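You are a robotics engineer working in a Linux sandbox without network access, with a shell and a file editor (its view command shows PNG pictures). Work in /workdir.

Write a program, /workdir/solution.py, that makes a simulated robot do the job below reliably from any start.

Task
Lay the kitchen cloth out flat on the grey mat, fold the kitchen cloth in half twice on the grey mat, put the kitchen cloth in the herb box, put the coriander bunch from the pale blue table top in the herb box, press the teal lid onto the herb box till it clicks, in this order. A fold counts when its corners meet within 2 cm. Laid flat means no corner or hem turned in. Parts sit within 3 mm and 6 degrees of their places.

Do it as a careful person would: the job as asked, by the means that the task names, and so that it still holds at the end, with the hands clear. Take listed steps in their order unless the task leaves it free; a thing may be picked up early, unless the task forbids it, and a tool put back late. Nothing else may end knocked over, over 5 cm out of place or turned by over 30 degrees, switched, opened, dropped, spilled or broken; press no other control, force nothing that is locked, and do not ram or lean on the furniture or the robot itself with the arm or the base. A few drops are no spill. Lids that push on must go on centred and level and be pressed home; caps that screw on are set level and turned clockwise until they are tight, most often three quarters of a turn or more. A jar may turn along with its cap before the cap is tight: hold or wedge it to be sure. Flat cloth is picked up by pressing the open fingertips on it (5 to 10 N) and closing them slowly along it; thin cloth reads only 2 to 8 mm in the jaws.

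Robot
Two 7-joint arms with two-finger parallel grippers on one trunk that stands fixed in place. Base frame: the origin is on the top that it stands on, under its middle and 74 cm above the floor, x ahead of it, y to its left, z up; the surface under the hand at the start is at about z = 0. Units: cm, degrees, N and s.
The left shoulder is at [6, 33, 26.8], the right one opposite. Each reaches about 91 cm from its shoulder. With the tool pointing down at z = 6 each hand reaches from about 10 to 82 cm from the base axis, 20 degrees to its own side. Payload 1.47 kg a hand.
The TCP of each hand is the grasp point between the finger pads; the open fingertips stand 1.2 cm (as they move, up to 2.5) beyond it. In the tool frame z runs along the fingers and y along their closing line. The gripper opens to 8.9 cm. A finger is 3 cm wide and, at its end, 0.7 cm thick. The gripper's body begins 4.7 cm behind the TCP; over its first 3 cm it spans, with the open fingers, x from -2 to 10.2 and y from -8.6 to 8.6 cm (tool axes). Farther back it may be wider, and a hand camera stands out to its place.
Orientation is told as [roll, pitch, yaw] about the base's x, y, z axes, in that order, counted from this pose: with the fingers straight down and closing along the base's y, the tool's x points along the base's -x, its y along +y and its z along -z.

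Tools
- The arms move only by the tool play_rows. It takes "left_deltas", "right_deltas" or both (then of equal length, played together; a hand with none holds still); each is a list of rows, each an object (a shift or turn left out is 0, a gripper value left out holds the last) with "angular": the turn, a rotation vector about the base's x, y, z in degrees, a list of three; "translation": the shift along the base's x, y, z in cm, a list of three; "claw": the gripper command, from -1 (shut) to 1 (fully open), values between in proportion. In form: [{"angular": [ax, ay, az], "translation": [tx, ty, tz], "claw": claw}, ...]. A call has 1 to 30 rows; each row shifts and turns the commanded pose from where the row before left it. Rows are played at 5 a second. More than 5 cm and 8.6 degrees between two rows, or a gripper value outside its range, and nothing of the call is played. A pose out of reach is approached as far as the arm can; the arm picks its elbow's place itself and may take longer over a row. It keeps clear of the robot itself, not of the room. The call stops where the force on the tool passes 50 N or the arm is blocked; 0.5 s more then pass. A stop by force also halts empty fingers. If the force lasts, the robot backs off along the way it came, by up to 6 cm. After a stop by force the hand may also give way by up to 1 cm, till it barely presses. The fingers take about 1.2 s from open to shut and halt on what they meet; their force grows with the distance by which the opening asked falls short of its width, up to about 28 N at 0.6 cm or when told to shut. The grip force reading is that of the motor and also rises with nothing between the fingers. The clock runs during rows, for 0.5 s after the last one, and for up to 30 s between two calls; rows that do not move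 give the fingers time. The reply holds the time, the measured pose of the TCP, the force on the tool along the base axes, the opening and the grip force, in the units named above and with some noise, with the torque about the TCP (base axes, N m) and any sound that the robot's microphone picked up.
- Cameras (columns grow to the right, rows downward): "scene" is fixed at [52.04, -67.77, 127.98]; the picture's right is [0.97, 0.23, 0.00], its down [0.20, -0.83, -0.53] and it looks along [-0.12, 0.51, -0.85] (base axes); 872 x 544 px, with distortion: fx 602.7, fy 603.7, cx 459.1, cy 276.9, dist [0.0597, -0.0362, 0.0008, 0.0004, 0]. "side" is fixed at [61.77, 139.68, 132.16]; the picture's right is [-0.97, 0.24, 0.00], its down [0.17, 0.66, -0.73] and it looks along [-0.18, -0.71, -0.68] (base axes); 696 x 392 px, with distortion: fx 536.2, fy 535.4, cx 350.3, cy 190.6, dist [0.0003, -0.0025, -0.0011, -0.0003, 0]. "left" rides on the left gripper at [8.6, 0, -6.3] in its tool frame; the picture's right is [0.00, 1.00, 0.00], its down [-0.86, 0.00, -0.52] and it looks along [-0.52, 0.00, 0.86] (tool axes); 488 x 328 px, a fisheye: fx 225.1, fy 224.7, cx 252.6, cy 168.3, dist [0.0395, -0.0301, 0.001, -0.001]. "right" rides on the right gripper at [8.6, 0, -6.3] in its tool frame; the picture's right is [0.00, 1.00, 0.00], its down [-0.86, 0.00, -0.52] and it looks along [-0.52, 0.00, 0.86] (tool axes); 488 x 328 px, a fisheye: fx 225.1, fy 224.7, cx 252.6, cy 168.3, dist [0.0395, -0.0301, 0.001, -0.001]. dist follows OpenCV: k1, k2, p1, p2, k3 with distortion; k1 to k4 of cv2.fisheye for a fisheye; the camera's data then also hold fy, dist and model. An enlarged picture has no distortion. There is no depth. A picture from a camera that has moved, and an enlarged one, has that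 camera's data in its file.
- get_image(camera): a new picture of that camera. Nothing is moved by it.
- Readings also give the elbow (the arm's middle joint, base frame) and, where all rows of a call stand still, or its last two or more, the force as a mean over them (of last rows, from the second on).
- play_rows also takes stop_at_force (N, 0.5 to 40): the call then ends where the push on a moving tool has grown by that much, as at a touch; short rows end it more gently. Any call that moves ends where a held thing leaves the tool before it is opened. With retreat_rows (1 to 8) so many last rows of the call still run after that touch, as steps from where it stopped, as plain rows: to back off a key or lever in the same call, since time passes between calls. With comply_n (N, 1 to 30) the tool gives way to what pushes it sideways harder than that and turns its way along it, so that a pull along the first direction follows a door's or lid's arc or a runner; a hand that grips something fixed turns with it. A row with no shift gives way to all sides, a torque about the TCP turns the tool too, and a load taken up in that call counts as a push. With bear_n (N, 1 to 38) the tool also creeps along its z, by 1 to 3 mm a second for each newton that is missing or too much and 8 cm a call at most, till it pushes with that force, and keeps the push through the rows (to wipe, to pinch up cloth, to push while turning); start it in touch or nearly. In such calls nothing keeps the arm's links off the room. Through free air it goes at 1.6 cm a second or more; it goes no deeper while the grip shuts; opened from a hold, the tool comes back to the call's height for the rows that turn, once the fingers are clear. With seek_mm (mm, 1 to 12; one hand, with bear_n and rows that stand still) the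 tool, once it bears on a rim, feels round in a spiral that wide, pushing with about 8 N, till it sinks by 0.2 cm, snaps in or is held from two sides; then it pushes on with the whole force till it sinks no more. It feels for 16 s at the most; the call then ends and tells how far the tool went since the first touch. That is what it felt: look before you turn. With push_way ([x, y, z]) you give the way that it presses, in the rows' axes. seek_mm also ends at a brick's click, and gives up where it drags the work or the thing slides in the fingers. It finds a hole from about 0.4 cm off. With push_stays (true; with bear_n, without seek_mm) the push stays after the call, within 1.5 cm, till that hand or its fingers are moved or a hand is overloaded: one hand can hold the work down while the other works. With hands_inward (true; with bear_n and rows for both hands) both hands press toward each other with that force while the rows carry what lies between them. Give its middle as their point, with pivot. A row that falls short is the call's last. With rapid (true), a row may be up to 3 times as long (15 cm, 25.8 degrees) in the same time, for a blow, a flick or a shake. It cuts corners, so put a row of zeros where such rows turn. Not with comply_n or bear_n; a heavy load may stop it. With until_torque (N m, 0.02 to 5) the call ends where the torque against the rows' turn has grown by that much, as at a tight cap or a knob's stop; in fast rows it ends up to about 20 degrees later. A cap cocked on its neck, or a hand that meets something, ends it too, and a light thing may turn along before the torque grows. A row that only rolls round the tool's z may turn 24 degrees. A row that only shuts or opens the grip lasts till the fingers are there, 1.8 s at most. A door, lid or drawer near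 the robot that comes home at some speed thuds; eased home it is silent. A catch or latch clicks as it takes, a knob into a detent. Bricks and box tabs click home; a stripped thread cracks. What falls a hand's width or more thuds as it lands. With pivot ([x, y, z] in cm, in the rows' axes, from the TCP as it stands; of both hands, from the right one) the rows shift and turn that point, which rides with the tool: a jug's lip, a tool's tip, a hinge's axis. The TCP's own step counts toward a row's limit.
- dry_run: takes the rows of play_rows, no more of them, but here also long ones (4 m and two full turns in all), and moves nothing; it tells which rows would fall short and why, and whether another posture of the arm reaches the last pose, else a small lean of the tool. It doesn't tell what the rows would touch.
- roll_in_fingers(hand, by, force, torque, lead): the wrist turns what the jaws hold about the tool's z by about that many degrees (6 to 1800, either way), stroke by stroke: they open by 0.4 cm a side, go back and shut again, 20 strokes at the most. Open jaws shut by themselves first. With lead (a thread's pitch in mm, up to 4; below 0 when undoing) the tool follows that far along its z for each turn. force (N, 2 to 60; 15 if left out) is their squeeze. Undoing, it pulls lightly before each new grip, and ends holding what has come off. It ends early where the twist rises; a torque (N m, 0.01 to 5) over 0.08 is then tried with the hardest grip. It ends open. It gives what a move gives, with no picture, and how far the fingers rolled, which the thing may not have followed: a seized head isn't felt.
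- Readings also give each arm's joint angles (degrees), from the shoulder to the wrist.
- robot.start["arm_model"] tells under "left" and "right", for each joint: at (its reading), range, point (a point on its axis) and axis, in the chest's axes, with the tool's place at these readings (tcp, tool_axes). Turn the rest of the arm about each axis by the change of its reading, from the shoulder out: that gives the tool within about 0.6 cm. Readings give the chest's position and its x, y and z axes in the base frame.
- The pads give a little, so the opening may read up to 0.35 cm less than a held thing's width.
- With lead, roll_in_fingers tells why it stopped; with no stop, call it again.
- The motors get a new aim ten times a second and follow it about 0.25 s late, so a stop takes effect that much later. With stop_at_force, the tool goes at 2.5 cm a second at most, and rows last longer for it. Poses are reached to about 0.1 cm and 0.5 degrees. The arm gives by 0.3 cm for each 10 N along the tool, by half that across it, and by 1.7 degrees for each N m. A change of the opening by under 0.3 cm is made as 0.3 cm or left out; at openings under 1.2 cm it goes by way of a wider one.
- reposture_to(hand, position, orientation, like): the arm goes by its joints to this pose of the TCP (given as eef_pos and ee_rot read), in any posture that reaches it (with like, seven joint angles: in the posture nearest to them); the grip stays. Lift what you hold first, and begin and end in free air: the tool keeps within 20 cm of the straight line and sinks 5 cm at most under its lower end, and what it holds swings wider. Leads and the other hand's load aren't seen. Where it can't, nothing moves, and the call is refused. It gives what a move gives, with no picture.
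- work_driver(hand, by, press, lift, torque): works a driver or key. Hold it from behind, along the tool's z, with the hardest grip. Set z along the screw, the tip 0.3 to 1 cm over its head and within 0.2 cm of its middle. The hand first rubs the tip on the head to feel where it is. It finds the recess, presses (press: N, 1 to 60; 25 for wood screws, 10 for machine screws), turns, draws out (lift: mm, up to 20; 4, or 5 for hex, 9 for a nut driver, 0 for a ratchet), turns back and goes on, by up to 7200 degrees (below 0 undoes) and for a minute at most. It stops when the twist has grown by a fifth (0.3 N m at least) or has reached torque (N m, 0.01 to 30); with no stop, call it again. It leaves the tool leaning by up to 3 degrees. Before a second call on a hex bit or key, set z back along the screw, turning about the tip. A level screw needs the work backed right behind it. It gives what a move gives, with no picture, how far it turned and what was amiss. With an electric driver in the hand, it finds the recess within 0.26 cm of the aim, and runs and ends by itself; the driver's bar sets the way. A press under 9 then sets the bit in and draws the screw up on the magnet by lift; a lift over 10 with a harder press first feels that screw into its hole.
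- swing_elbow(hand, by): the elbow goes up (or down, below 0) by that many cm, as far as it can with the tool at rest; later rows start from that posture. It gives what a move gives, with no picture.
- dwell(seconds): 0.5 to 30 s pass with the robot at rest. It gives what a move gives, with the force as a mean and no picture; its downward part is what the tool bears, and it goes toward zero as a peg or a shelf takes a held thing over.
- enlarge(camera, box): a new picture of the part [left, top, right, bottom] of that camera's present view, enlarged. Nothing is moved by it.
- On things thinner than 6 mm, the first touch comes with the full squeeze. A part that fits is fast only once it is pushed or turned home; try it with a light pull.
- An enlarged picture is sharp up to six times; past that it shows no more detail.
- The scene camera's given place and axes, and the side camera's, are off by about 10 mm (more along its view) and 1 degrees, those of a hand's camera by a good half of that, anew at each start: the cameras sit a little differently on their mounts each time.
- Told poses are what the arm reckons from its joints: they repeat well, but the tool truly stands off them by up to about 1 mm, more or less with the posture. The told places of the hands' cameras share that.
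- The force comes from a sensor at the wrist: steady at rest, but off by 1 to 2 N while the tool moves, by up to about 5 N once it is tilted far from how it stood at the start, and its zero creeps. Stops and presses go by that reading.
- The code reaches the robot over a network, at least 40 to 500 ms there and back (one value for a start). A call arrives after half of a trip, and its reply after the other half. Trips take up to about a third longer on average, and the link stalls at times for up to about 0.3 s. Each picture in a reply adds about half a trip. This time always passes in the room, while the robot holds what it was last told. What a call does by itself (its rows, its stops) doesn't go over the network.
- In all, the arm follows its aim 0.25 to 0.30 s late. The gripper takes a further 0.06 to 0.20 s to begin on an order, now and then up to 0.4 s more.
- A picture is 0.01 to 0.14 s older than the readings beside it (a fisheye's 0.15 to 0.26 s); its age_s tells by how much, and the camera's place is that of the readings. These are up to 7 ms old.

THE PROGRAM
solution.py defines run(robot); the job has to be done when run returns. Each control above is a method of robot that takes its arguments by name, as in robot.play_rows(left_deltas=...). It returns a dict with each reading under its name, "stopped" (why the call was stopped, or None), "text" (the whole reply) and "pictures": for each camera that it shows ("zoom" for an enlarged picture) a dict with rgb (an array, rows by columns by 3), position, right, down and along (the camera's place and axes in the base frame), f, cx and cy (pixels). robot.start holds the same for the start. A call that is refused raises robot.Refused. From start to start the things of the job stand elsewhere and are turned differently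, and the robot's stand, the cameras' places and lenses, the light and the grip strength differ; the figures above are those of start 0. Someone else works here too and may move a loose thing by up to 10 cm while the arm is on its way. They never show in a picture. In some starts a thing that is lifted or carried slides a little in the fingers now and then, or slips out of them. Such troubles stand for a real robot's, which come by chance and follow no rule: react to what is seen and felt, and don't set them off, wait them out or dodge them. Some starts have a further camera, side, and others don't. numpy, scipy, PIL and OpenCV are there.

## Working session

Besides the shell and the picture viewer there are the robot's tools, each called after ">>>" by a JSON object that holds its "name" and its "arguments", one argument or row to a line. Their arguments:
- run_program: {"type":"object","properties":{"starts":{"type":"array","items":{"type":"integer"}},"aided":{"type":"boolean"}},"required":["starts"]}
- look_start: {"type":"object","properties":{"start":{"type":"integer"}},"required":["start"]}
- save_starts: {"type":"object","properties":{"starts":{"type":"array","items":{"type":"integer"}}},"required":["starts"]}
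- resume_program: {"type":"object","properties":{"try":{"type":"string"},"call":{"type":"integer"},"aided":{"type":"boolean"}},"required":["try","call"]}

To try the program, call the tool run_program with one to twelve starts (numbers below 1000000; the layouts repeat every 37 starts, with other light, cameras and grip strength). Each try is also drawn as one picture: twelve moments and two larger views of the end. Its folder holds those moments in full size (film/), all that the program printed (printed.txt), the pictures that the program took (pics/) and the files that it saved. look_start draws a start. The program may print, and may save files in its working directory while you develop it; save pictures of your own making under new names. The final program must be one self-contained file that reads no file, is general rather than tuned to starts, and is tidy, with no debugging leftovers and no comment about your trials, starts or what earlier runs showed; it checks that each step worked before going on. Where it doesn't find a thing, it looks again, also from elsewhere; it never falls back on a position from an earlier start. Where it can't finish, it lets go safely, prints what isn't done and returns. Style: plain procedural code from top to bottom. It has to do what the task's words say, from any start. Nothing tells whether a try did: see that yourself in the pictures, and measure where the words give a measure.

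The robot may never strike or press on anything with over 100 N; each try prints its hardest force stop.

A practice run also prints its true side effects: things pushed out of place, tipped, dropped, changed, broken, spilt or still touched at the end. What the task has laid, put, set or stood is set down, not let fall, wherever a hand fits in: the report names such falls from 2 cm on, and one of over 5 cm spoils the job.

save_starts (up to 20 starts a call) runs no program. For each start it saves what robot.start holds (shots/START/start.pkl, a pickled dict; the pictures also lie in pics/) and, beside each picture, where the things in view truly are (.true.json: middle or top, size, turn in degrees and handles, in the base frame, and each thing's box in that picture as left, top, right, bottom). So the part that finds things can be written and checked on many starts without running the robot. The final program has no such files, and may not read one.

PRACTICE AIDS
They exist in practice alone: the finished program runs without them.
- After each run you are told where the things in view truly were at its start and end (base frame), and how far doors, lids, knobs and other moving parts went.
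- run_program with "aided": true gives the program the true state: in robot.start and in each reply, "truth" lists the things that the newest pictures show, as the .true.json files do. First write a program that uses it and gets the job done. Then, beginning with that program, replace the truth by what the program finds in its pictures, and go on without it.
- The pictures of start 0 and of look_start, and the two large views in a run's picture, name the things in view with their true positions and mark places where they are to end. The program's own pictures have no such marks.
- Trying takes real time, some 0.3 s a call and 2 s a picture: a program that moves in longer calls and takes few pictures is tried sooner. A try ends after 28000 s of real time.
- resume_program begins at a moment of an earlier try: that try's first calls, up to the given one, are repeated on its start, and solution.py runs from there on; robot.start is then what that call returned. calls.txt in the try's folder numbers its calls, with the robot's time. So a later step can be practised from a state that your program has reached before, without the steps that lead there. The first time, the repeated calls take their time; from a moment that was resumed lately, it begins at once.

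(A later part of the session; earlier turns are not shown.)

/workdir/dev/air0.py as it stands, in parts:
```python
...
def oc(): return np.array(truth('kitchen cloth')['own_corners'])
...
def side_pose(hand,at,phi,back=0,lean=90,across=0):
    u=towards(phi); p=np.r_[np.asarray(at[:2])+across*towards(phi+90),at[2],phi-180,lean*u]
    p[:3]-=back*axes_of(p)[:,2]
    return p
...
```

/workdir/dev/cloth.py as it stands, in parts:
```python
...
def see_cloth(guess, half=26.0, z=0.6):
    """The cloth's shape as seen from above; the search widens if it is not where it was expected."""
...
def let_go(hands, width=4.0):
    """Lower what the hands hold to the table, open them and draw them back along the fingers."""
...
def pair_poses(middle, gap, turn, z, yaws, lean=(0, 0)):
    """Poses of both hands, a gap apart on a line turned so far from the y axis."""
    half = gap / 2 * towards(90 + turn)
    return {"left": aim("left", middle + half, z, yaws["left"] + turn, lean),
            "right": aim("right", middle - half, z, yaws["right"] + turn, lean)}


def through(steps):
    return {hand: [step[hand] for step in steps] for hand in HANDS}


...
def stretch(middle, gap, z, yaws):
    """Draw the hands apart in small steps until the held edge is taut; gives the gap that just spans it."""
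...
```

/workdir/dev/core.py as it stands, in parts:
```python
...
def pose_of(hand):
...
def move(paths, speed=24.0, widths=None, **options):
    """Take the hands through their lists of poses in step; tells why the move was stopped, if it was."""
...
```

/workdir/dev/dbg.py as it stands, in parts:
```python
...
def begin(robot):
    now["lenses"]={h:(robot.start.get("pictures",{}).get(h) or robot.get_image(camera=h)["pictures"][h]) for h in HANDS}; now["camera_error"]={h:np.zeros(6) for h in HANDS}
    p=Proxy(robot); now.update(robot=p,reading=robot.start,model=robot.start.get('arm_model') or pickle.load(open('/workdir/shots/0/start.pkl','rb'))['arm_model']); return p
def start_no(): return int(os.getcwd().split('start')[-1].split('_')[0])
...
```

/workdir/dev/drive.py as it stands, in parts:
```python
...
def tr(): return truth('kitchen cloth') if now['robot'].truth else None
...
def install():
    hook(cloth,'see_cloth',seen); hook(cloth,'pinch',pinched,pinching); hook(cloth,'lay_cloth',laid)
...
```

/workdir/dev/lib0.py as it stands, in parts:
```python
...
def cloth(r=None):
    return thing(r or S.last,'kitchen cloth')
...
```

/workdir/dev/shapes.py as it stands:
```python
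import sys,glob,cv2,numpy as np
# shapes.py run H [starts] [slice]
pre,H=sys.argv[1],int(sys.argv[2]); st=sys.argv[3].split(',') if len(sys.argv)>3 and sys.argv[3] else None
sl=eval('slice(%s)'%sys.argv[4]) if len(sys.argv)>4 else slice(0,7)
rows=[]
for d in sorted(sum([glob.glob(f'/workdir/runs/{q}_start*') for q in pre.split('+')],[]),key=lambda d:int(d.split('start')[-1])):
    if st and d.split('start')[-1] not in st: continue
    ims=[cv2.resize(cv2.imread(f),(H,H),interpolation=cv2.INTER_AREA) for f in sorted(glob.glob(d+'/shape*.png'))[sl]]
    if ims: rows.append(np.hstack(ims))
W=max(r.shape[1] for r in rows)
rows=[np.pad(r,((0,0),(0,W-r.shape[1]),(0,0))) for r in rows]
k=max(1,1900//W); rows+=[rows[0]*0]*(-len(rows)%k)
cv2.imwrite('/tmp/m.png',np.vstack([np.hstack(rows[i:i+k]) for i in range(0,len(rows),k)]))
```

>>> {"name": "run_program", "arguments": {
  "starts": [0,2,3,4,15],
  "aided": true
}}

```text
start 0: the program ran to its end; ended at 141 s after 74 calls; force stops 0; side effects: hb cloth is still touched; picture: runs/045_start0/film.png
truly, at the start (base frame, cm): kitchen cloth middle [22.4, 43.4, 2.2], its own corners [[18.7, 34.4, 0.1], [26.0, 35.6, 0.1], [20.3, 49.4, 0.1], [11.0, 45.9, 0.1]], 24% lying open; grey mat top [36.4, 8.0, 0.3], turned -90.0 degrees; herb box top [46.2, -27.1, 0.4], turned -82.0 degrees; coriander bunch middle [10.9, -16.0, 1.7], turned -116.0 degrees; herb box middle [46.2, -27.1, 3.5], turned -82.0 degrees; herb box lid middle [55.4, 43.7, 1.8], turned 127.0 degrees; rack post middle [40.4, -45.0, 10.1], turned -90.0 degrees; rack post middle [34.4, -45.0, 10.1], turned -90.0 degrees; rack post middle [28.4, -45.0, 10.1], turned -90.0 degrees
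truly, at the end (base frame, cm): kitchen cloth middle [34.1, 15.8, 33.4], its own corners [[35.5, 20.1, 14.6], [31.6, 17.7, 20.9], [34.2, 10.4, 49.4], [37.4, 12.5, 34.5]], 12% lying open; grey mat top [36.4, 8.0, 0.3], turned -90.0 degrees; herb box top [46.2, -27.1, 0.4], turned -82.0 degrees; coriander bunch middle [10.9, -16.0, 1.7], turned -116.0 degrees; herb box middle [46.2, -27.1, 3.5], turned -82.0 degrees; herb box lid middle [55.4, 43.7, 1.8], turned 127.0 degrees; rack post middle [34.4, -45.0, 10.1], turned -90.0 degrees; rack post middle [28.4, -45.0, 10.1], turned -90.0 degrees; rack post middle [40.4, -45.0, 10.1], turned -90.0 degrees; rack post middle [22.4, -45.0, 10.1], turned -90.0 degrees
A 0 [33.2, 17.4, 25.5] moved [0.1, -0.4, 0.0] w 0.21 tip in tool [-1.6, 0.1, 1.1]
swap None 0.21 0.65 25.4
C 2 [28.7, 22.2, 19.1] moved [0.0, -0.1, -0.1] w 0.15 tip in tool [-2.7, -0.1, 2.6]
swap None 0.15 0.21 34.5
[[2, 7, -37], [-2, 5, -31], [0, -3, -3], [4, 0, -17]]

start 2: the program ran to its end; ended at 146 s after 74 calls; force stops 0; side effects: hb cloth is still touched; picture: runs/045_start2/film.png
truly, at the start (base frame, cm): kitchen cloth middle [22.8, 50.1, 2.0], its own corners [[19.9, 41.9, 0.1], [29.1, 44.3, 0.1], [22.7, 57.7, 2.6], [11.8, 46.4, 0.1]], 27% lying open; grey mat top [36.4, 18.0, 0.3], turned -90.0 degrees; herb box top [40.3, -17.1, 0.4], turned -103.0 degrees; coriander bunch middle [16.9, -13.6, 1.7], turned 44.0 degrees; herb box middle [40.3, -17.1, 3.5], turned -103.0 degrees; herb box lid middle [54.2, 47.3, 1.8], turned 146.0 degrees
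truly, at the end (base frame, cm): kitchen cloth middle [33.0, 26.6, 33.1], its own corners [[37.4, 27.2, 14.4], [33.9, 22.9, 23.6], [34.4, 22.0, 52.7], [32.6, 24.1, 30.0]], 10% lying open; grey mat top [36.4, 18.0, 0.3], turned -90.0 degrees; herb box top [40.3, -17.1, 0.4], turned -103.0 degrees; coriander bunch middle [16.9, -13.6, 1.7], turned 44.0 degrees; herb box middle [40.3, -17.1, 3.5], turned -103.0 degrees; herb box lid middle [54.2, 47.3, 1.8], turned 146.0 degrees; rack post middle [34.4, -35.0, 10.1], turned -90.0 degrees; rack post middle [40.4, -35.0, 10.1], turned -90.0 degrees; rack post middle [22.4, -35.0, 10.1], turned -90.0 degrees
A 0 [32.1, 27.0, 24.5] moved [-0.1, 0.1, 0.0] w 0.16 tip in tool [-2.1, 0.0, 1.2]
swap None 0.16 0.45 26.2
C 2 [31.5, 32.6, 18.6] moved [0.0, 0.0, 0.0] w 0.29 tip in tool [-1.7, -0.0, -0.6]
swap None 0.32 0.16 34.7
[[3, 4, -38], [0, 0, -28], [0, -1, 1], [-1, 1, -22]]

start 3: the program ran to its end; ended at 164 s after 74 calls; force stops 3, the hardest at 58 N; side effects: none; picture: runs/045_start3/film.png
truly, at the start (base frame, cm): kitchen cloth middle [32.7, 44.7, 2.1], its own corners [[30.0, 35.9, 0.7], [38.6, 39.2, 0.1], [35.3, 54.7, 0.4], [21.9, 41.5, 0.1]], 27% lying open; grey mat top [36.4, 8.0, 0.3], turned -90.0 degrees; herb box top [46.5, -26.5, 0.4], turned -89.0 degrees; coriander bunch middle [18.8, -23.2, 1.7], turned 83.0 degrees; herb box middle [46.5, -26.5, 3.5], turned -89.0 degrees; herb box lid middle [56.0, 41.4, 1.8], turned -89.0 degrees
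truly, at the end (base frame, cm): kitchen cloth middle [34.4, 34.3, 1.9], its own corners [[31.9, 36.9, 0.9], [33.4, 32.4, 0.1], [47.6, 31.5, 0.1], [33.2, 41.4, 0.1]], 25% lying open; grey mat top [36.4, 8.0, 0.3], turned -90.0 degrees; herb box top [46.5, -26.5, 0.4], turned -89.0 degrees; coriander bunch middle [18.8, -23.2, 1.7], turned 83.0 degrees; herb box middle [46.5, -26.5, 3.5], turned -89.0 degrees; herb box lid middle [56.0, 41.4, 1.8], turned -89.0 degrees; rack post middle [31.8, -43.2, 10.1], turned -104.0 degrees; rack post middle [37.3, -43.9, 10.1], turned -92.0 degrees; rack post middle [24.9, -43.4, 10.1], turned -88.0 degrees; rack post middle [43.3, -43.9, 10.1], turned -97.0 degrees; post holder middle [34.4, -43.8, 1.8], turned -90.0 degrees
A 0 [32.9, 14.2, 16.6] moved [-0.2, 0.2, 0.0] w 0.0 tip in tool [-6.2, -0.2, 13.4]
swap None 0.0 0.29 32.0
C 1 [33.5, 32.4, 0.1] moved [0.0, 0.0, 0.0] w 0.0 tip in tool [-1.5, 3.8, 15.2]
swap stopped in row 4 (left hand): the force on the tool passed its limit at 50 N (the readings are from after the stop); the commanded pose is now the measured one 0.0 0.0 61.1
[[-2, 24, -51], [-1, 20, -52], [14, 19, -52], [-1, 29, -52]]

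start 4: the program ran to its end; ended at 137 s after 74 calls; force stops 0; side effects: hb cloth is still touched; picture: runs/045_start4/film.png
truly, at the start (base frame, cm): kitchen cloth middle [23.2, 41.8, 1.7], its own corners [[16.8, 34.8, 0.1], [25.2, 31.7, 0.1], [29.5, 47.7, 0.1], [17.4, 52.8, 0.2]], 32% lying open; grey mat top [36.4, 8.0, 0.3], turned -90.0 degrees; herb box top [47.1, -27.7, 0.4], turned 24.0 degrees; coriander bunch middle [10.6, -13.5, 1.7], turned -72.0 degrees; herb box middle [47.1, -27.7, 3.5], turned 24.0 degrees; herb box lid middle [54.4, 41.9, 1.8], turned -167.0 degrees
truly, at the end (base frame, cm): kitchen cloth middle [34.2, 16.1, 32.2], its own corners [[37.9, 9.9, 13.7], [31.0, 16.9, 20.4], [34.2, 11.2, 49.7], [31.8, 14.2, 30.9]], 10% lying open; grey mat top [36.4, 8.0, 0.3], turned -90.0 degrees; herb box top [47.1, -27.7, 0.4], turned 24.0 degrees; coriander bunch middle [10.6, -13.5, 1.7], turned -72.0 degrees; herb box middle [47.1, -27.7, 3.5], turned 24.0 degrees; herb box lid middle [54.4, 41.9, 1.8], turned -167.0 degrees; rack post middle [34.4, -45.0, 10.1], turned -90.0 degrees; rack post middle [28.4, -45.0, 10.1], turned -90.0 degrees; rack post middle [40.4, -45.0, 10.1], turned -90.0 degrees; rack post middle [22.4, -45.0, 10.1], turned -90.0 degrees
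A 0 [33.6, 16.6, 19.2] moved [0.0, -0.1, 0.0] w 0.2 tip in tool [-2.1, 0.1, 1.4]
swap None 0.2 0.36 31.4
C 2 [29.0, 20.2, 17.4] moved [-0.2, -0.5, 0.0] w 0.24 tip in tool [-1.9, -0.0, 2.4]
swap None 0.24 0.2 36.2
[[4, -3, -38], [-3, 4, -32], [0, -2, -2], [-2, 1, -21]]

start 15: the program ran to its end; ended at 137 s after 74 calls; force stops 0; side effects: hb cloth is still touched; picture: runs/045_start15/film.png
truly, at the start (base frame, cm): kitchen cloth middle [26.5, 73.0, 2.0], its own corners [[24.8, 63.5, 0.1], [32.1, 67.5, 0.1], [25.7, 79.1, 2.8], [14.5, 72.5, 0.1]], 27% lying open; grey mat top [36.4, 38.0, 0.3], turned -90.0 degrees; herb box top [47.8, 2.5, 0.4], turned 92.0 degrees; coriander bunch middle [18.7, 14.0, 1.7], turned 65.0 degrees; herb box middle [47.8, 2.5, 3.5], turned 92.0 degrees; herb box lid middle [56.7, 67.4, 1.8], turned 150.0 degrees; rack post middle [40.4, -15.0, 10.1], turned -90.0 degrees; rack post middle [34.4, -15.0, 10.1], turned -90.0 degrees; rack post middle [28.4, -15.0, 10.1], turned -90.0 degrees; rack post middle [22.4, -15.0, 10.1], turned -90.0 degrees; post holder middle [31.4, -15.0, 1.8], turned -90.0 degrees; yellow basket middle [33.4, -29.5, 3.1], turned 0.0 degrees
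truly, at the end (base frame, cm): kitchen cloth middle [30.6, 44.5, 33.9], its own corners [[27.4, 46.1, 15.4], [35.4, 45.7, 26.3], [35.3, 42.1, 51.4], [30.2, 49.5, 28.1]], 11% lying open; grey mat top [36.4, 38.0, 0.3], turned -90.0 degrees; herb box top [47.8, 2.5, 0.4], turned 92.0 degrees; coriander bunch middle [18.7, 14.0, 1.7], turned 65.0 degrees; herb box middle [47.8, 2.5, 3.5], turned 92.0 degrees; herb box lid middle [56.7, 67.4, 1.8], turned 150.0 degrees; rack post middle [34.4, -15.0, 10.1], turned -90.0 degrees; rack post middle [28.4, -15.0, 10.1], turned -90.0 degrees; rack post middle [40.4, -15.0, 10.1], turned -90.0 degrees; rack post middle [22.4, -15.0, 10.1], turned -90.0 degrees
A 0 [29.5, 39.2, 28.8] moved [0.0, 0.0, 0.0] w 0.2 tip in tool [-2.0, -0.0, 1.0]
swap None 0.2 0.56 22.4
C 2 [31.2, 51.1, 12.7] moved [-0.1, 0.1, 0.0] w 0.2 tip in tool [-1.8, -0.1, 0.7]
swap None 0.2 0.2 33.8
[[-7, 3, -37], [1, 3, -26], [1, -1, -1], [-4, 7, -24]]
```

```bash
cd /workdir; python dev/show.py 045 F 6 212 0,2,4,15; cp /tmp/m.png /tmp/m1.png; python dev/show.py 045 A,Ain,Ashut 5 250 0,2,3,4,15; grep -n -B3 -A1 STOP runs/045_start3/log.txt | cut -c1-190 | head -24
```

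```text
75-29 get_image w135 right A
76-30 play_rows w142 t86.7 
77-     r n2 [32.7, -4.8, 24.1] [54, 89, -36] F[-0.1, 0.1, 0.0] w8.87 q[92, -91, -97, 169, -6, 9, -92]
78:     STOP stopped in row 1 (right hand): the arm was blocked (forearm on something outside); the commanded pose is now the measured one
79-     the right forearm leant on something, up to 49 N | hardest press of base, trunk or arm so far: 45 N | stops so far: 1 | stopped in row 1 (right hand): the arm was blocked (forearm on
--
82-31 get_image w145 right A
83-32 play_rows w150 t89.5 
84-     r n2 [33.2, -1.8, 23.5] [69, 88, -20] F[-0.2, 0.3, 0.2] w8.87 q[102, -91, -98, 166, -7, 2, -93]
85:     STOP stopped in row 2 (right hand): the arm was blocked (forearm on something outside); the commanded pose is now the measured one
86-     the right forearm leant on something, up to 81 N | hardest press of base, trunk or arm so far: 75 N | stops so far: 2 | stopped in row 2 (right hand): the arm was blocked (forearm on
87-     cloth [[32.8, 14.1, 16.6], [31.7, 10.9, 23.9], [35.7, 10.0, 51.2], [32.2, 19.0, 31.8]] 0.12 top52.0
88-33 play_rows w154 t91.0 
89-     r n8 [33.0, 0.8, 22.9] [79, 88, -10] F[0.0, 0.2, 0.0] w8.87 q[110, -92, -99, 164, -8, -4, -94]
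90:     STOP stopped in row 3 (right hand): the arm was blocked; the commanded pose is now the measured one
91-     the right forearm leant on something, up to 27 N | hardest press of base, trunk or arm so far: 75 N | stops so far: 3 | stopped in row 3 (right hand): the arm was blocked; the comman
--
138-47 get_image w199 left C
139-48 play_rows w201 t119.1 
140-     l n3 [37.8, 48.0, 4.8] [-21, 84, 67] F[0.1, -0.6, 0.0] w8.87 q[-58, 52, 7, 101, 35, 104, -162]
141:     STOP stopped in row 3 (left hand): the force on the tool passed its limit at 50 N (the readings are from after the stop); the commanded pose is now the mea
142-     hardest press of base, trunk or arm so far: 75 N | stops so far: 4, the hardest at 50 N | stopped in row 3 (left hand): the force on the tool passed its limit at 50 N (the readings 
143-     cloth [[32.0, 37.0, 1.0], [33.5, 32.4, 0.1], [47.6, 31.5, 0.1], [33.3, 42.3, 0.1]] 0.26 top6.3
144-49 play_rows w203 t120.8 
```

View /tmp/m1.png

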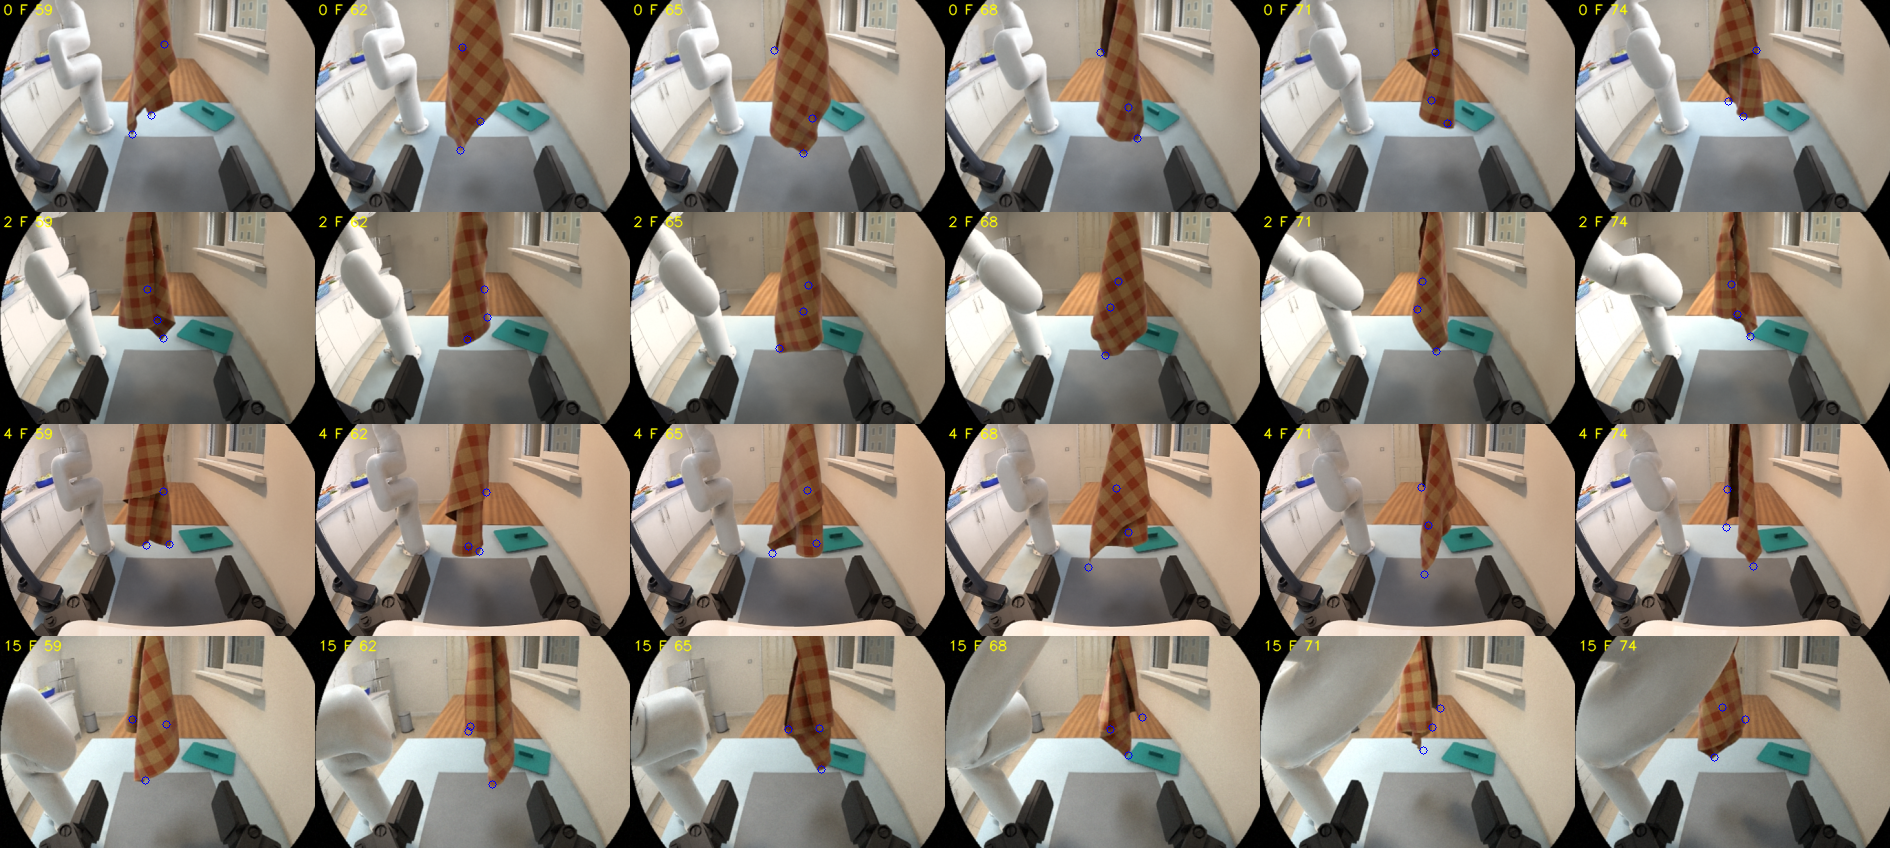

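View /tmp/m.png

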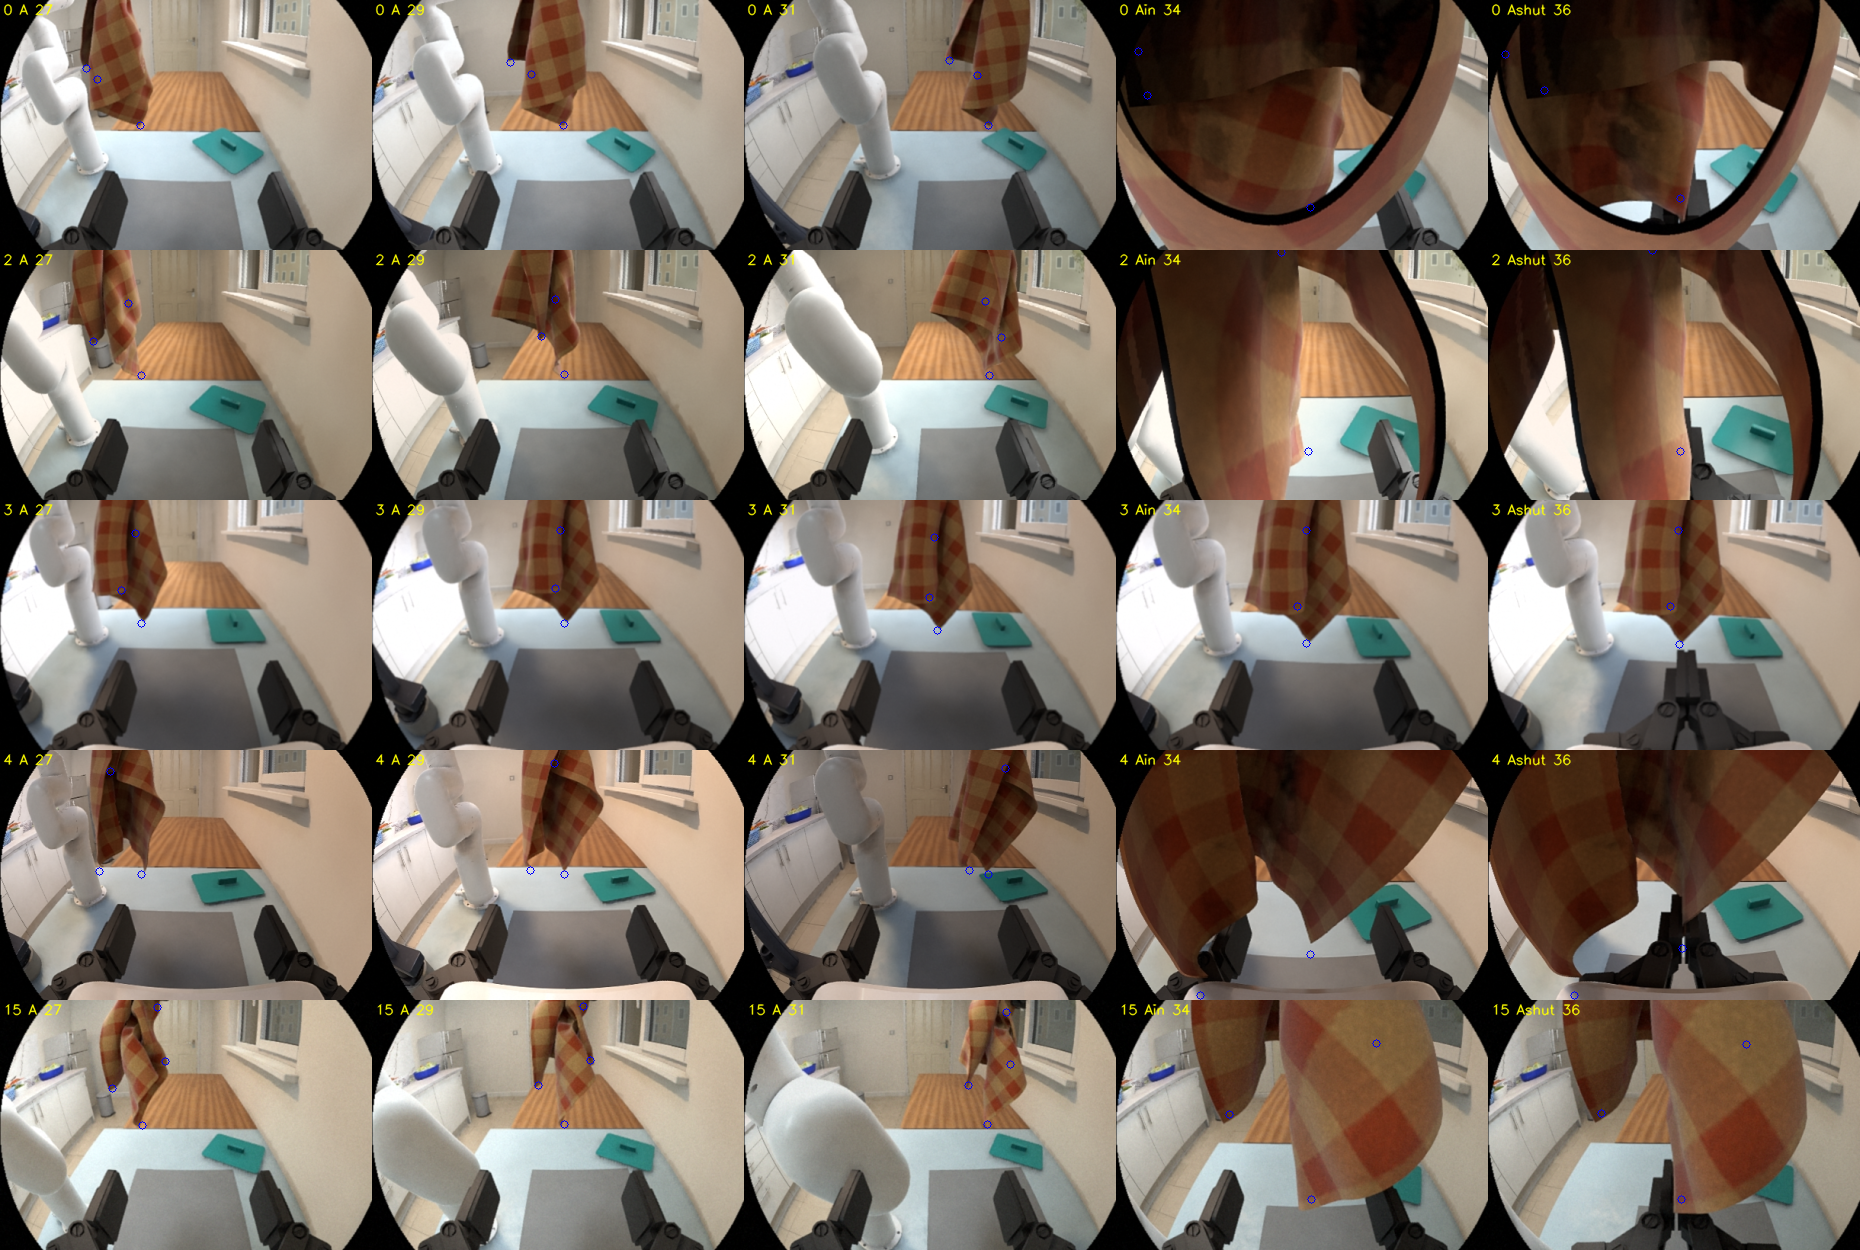

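```bash
cd /workdir; for s in 0 2 4 15; do grep -A1 "== Cshut" runs/045_start$s/log.txt | tail -1; done; grep -A3 "== Cin" runs/045_start2/log.txt | cut -c1-160; grep -B12 "== Cin" runs/045_start2/log.txt | grep " [lr] n" | cut -c1-160;  grep -B3 "== C$" runs/045_start2/log.txt | grep " [lr] n" | head -1| cut -c1-160
cat > solution.py <<'E'
import sys; sys.path.insert(0,'/workdir/dev')
from air0 import *
def run(robot):
    robot=begin(robot); install(); now['reading']=robot.dwell(seconds=.5)
    ym={0:8,2:18,4:8,15:38}[start_no()]; m=np.array([36.4,ym]); now['mat']={'centre':m,'angle':90,'size':np.array([39,35.])}
    a,b=pose_of('left'),pose_of('right'); L=np.linalg.norm(a[:3]-b[:3])/2-2; mid0=(a[:3]+b[:3])/2; mid1=np.array([22,ym,27])
    P={'left':[],'right':[]}
    for k in (.25,.5,.75,1):
        ang=np.radians(90*(1-k)); mid=mid0+(mid1+[8,0,0]-mid0)*k; d=L*np.array([0,np.cos(ang),-np.sin(ang)])
        P['left'].append(side_pose('left',mid+d,-90,0,90*(1-k))); P['right'].append(side_pose('right',mid-d,90,0,30*(1-k)))
    print(move(P,speed=15))
    yaws={'left':-270,'right':-90}
    gap=cloth.stretch(np.array([30.,ym]),33,27,yaws); print(gap,oc().tolist())
    move(through([pair_poses(np.array([x,ym]),gap,0,z,yaws) for x,z in ((22,24),(27,19),(36,8),(39,4.4),(41,3.5))]),speed=15)
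    let_go(HANDS); cloth.see_cloth(m); print(oc().tolist(),tr()['lies_open'])
E
```

```text
52 get_image w246 left Cshut
52 get_image w253 left Cshut
52 get_image w201 left Cshut
52 get_image w223 left Cshut
== Cin
50 get_image w240 left Cin
51 play_rows w251 t112.1 
     l n1 [31.5, 33.6, 20.5] [-117, 90, -27] F[-0.1, -1.6, 3.1] w0.29 q[-30, 13, -18, 140, 47, 113, -163]
     l n2 [40.5, 51.5, 24.6] [-126, 90, -36] F[0.0, -1.8, 3.0] w8.88 q[-41, 38, -18, 93, 52, 135, -152]
     l n3 [31.6, 44.6, 20.6] [-118, 90, -28] F[-0.2, -1.6, 3.0] w8.88 q[-38, 26, -21, 120, 40, 124, -166]
     l n6 [31.5, 33.6, 20.5] [-146, 90, -56] F[-0.1, -1.6, 3.1] w8.88 q[-30, 13, -18, 140, 47, 113, -163]
     l n5 [22.5, 51.4, 24.6] [-164, 90, -74] F[-0.3, -1.7, 2.9] w8.88 q[-45, 27, -29, 112, 26, 135, -174]
```

>>> {"name": "resume_program", "arguments": {
  "try": "045_start2",
  "call": 52,
  "aided": true
}}

```text
start 2: the program ran to its end; ended at 133 s after 15 calls; force stops 0; side effects: none; picture: runs/046_start2/film.png
truly, at the start (base frame, cm): kitchen cloth middle [22.8, 50.1, 2.0], its own corners [[19.9, 41.9, 0.1], [29.1, 44.3, 0.1], [22.7, 57.7, 2.6], [11.8, 46.4, 0.1]], 27% lying open; grey mat top [36.4, 18.0, 0.3], turned -90.0 degrees; herb box top [40.3, -17.1, 0.4], turned -103.0 degrees; coriander bunch middle [16.9, -13.6, 1.7], turned 44.0 degrees; herb box middle [40.3, -17.1, 3.5], turned -103.0 degrees; herb box lid middle [54.2, 47.3, 1.8], turned 146.0 degrees
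truly, at the end (base frame, cm): kitchen cloth middle [38.8, 18.0, 0.8], its own corners [[42.7, -2.5, 0.2], [29.1, 11.9, 1.0], [44.6, 38.9, 0.8], [28.6, 23.9, 1.2]], 52% lying open; grey mat top [36.4, 18.0, 0.3], turned -90.0 degrees; herb box top [40.3, -17.1, 0.4], turned -103.0 degrees; coriander bunch middle [16.9, -13.6, 1.7], turned 44.0 degrees; herb box middle [40.3, -17.1, 3.5], turned -103.0 degrees; herb box lid middle [54.2, 47.3, 1.8], turned 146.0 degrees; rack post middle [34.4, -35.0, 10.1], turned -90.0 degrees; rack post middle [40.4, -35.0, 10.1], turned -90.0 degrees; rack post middle [28.4, -35.0, 10.1], turned -90.0 degrees; rack post middle [22.4, -35.0, 10.1], turned -90.0 degrees; post holder middle [31.4, -35.0, 1.8], turned -90.0 degrees; yellow basket middle [33.4, -49.5, 3.1], turned 0.0 degrees
None
38.716666666666654 [[30.0, -3.8, 25.7], [29.6, 11.8, 11.4], [30.0, 39.4, 27.6], [29.6, 23.6, 8.4]]
[[42.7, -2.5, 0.2], [29.1, 11.9, 1.0], [44.6, 38.9, 0.8], [28.6, 23.9, 1.2]] 0.52
```

>>> {"name": "resume_program", "arguments": {
  "try": "045_start4",
  "call": 52,
  "aided": true
}}

```text
start 4: the program ran to its end; ended at 124 s after 15 calls; force stops 0; side effects: none; picture: runs/047_start4/film.png
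truly, at the start (base frame, cm): kitchen cloth middle [23.2, 41.8, 1.7], its own corners [[16.8, 34.8, 0.1], [25.2, 31.7, 0.1], [29.5, 47.7, 0.1], [17.4, 52.8, 0.2]], 32% lying open; grey mat top [36.4, 8.0, 0.3], turned -90.0 degrees; herb box top [47.1, -27.7, 0.4], turned 24.0 degrees; coriander bunch middle [10.6, -13.5, 1.7], turned -72.0 degrees; herb box middle [47.1, -27.7, 3.5], turned 24.0 degrees; herb box lid middle [54.4, 41.9, 1.8], turned -167.0 degrees
truly, at the end (base frame, cm): kitchen cloth middle [38.6, 7.9, 0.6], its own corners [[44.1, -13.1, 0.6], [24.6, 2.9, 1.1], [41.9, 28.7, 1.2], [28.4, 12.8, 0.6]], 59% lying open; grey mat top [36.4, 8.0, 0.3], turned -90.0 degrees; herb box top [47.1, -27.7, 0.4], turned 24.0 degrees; coriander bunch middle [10.6, -13.5, 1.7], turned -72.0 degrees; herb box middle [47.1, -27.7, 3.5], turned 24.0 degrees; herb box lid middle [54.4, 41.9, 1.8], turned -167.0 degrees; rack post middle [34.4, -45.0, 10.1], turned -90.0 degrees; rack post middle [40.4, -45.0, 10.1], turned -90.0 degrees; rack post middle [28.4, -45.0, 10.1], turned -90.0 degrees; rack post middle [22.4, -45.0, 10.1], turned -90.0 degrees; post holder middle [31.4, -45.0, 1.8], turned -90.0 degrees; yellow basket middle [33.4, -59.5, 3.1], turned 0.0 degrees
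None
39.29999999999999 [[30.0, -13.7, 25.5], [29.4, 2.9, 6.1], [30.1, 29.3, 24.5], [30.2, 12.9, 10.3]]
[[44.1, -13.1, 0.6], [24.6, 2.9, 1.1], [41.9, 28.7, 1.2], [28.4, 12.8, 0.6]] 0.59
```

>>> {"name": "resume_program", "arguments": {
  "try": "045_start0",
  "call": 52,
  "aided": true
}}

```text
start 0: the program ran to its end; ended at 128 s after 15 calls; force stops 0; side effects: none; picture: runs/048_start0/film.png
truly, at the start (base frame, cm): kitchen cloth middle [22.4, 43.4, 2.2], its own corners [[18.7, 34.4, 0.1], [26.0, 35.6, 0.1], [20.3, 49.4, 0.1], [11.0, 45.9, 0.1]], 24% lying open; grey mat top [36.4, 8.0, 0.3], turned -90.0 degrees; herb box top [46.2, -27.1, 0.4], turned -82.0 degrees; coriander bunch middle [10.9, -16.0, 1.7], turned -116.0 degrees; herb box middle [46.2, -27.1, 3.5], turned -82.0 degrees; herb box lid middle [55.4, 43.7, 1.8], turned 127.0 degrees; rack post middle [40.4, -45.0, 10.1], turned -90.0 degrees; rack post middle [34.4, -45.0, 10.1], turned -90.0 degrees; rack post middle [28.4, -45.0, 10.1], turned -90.0 degrees
truly, at the end (base frame, cm): kitchen cloth middle [39.0, 8.7, 0.8], its own corners [[43.3, -12.2, 0.4], [27.1, 2.8, 1.3], [41.0, 29.7, 0.8], [30.7, 14.1, 0.7]], 58% lying open; grey mat top [36.4, 8.0, 0.3], turned -90.0 degrees; herb box top [46.2, -27.1, 0.4], turned -82.0 degrees; coriander bunch middle [10.9, -16.0, 1.7], turned -116.0 degrees; herb box middle [46.2, -27.1, 3.5], turned -82.0 degrees; herb box lid middle [55.4, 43.7, 1.8], turned 127.0 degrees; rack post middle [34.4, -45.0, 10.1], turned -90.0 degrees; rack post middle [40.4, -45.0, 10.1], turned -90.0 degrees; rack post middle [28.4, -45.0, 10.1], turned -90.0 degrees; rack post middle [22.4, -45.0, 10.1], turned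 -90.0 degrees; post holder middle [31.4, -45.0, 1.8], turned -90.0 degrees; yellow basket middle [33.4, -59.5, 3.1], turned 0.0 degrees
None
38.83333333333332 [[30.0, -13.2, 26.0], [29.6, 3.1, 7.4], [30.0, 30.3, 24.4], [31.1, 13.8, 12.9]]
[[43.3, -12.2, 0.4], [27.1, 2.8, 1.3], [41.0, 29.7, 0.8], [30.7, 14.1, 0.7]] 0.58
```

```bash
cd /workdir; python dev/shapes.py 046+047+048 520
```

```text
(no output)
```

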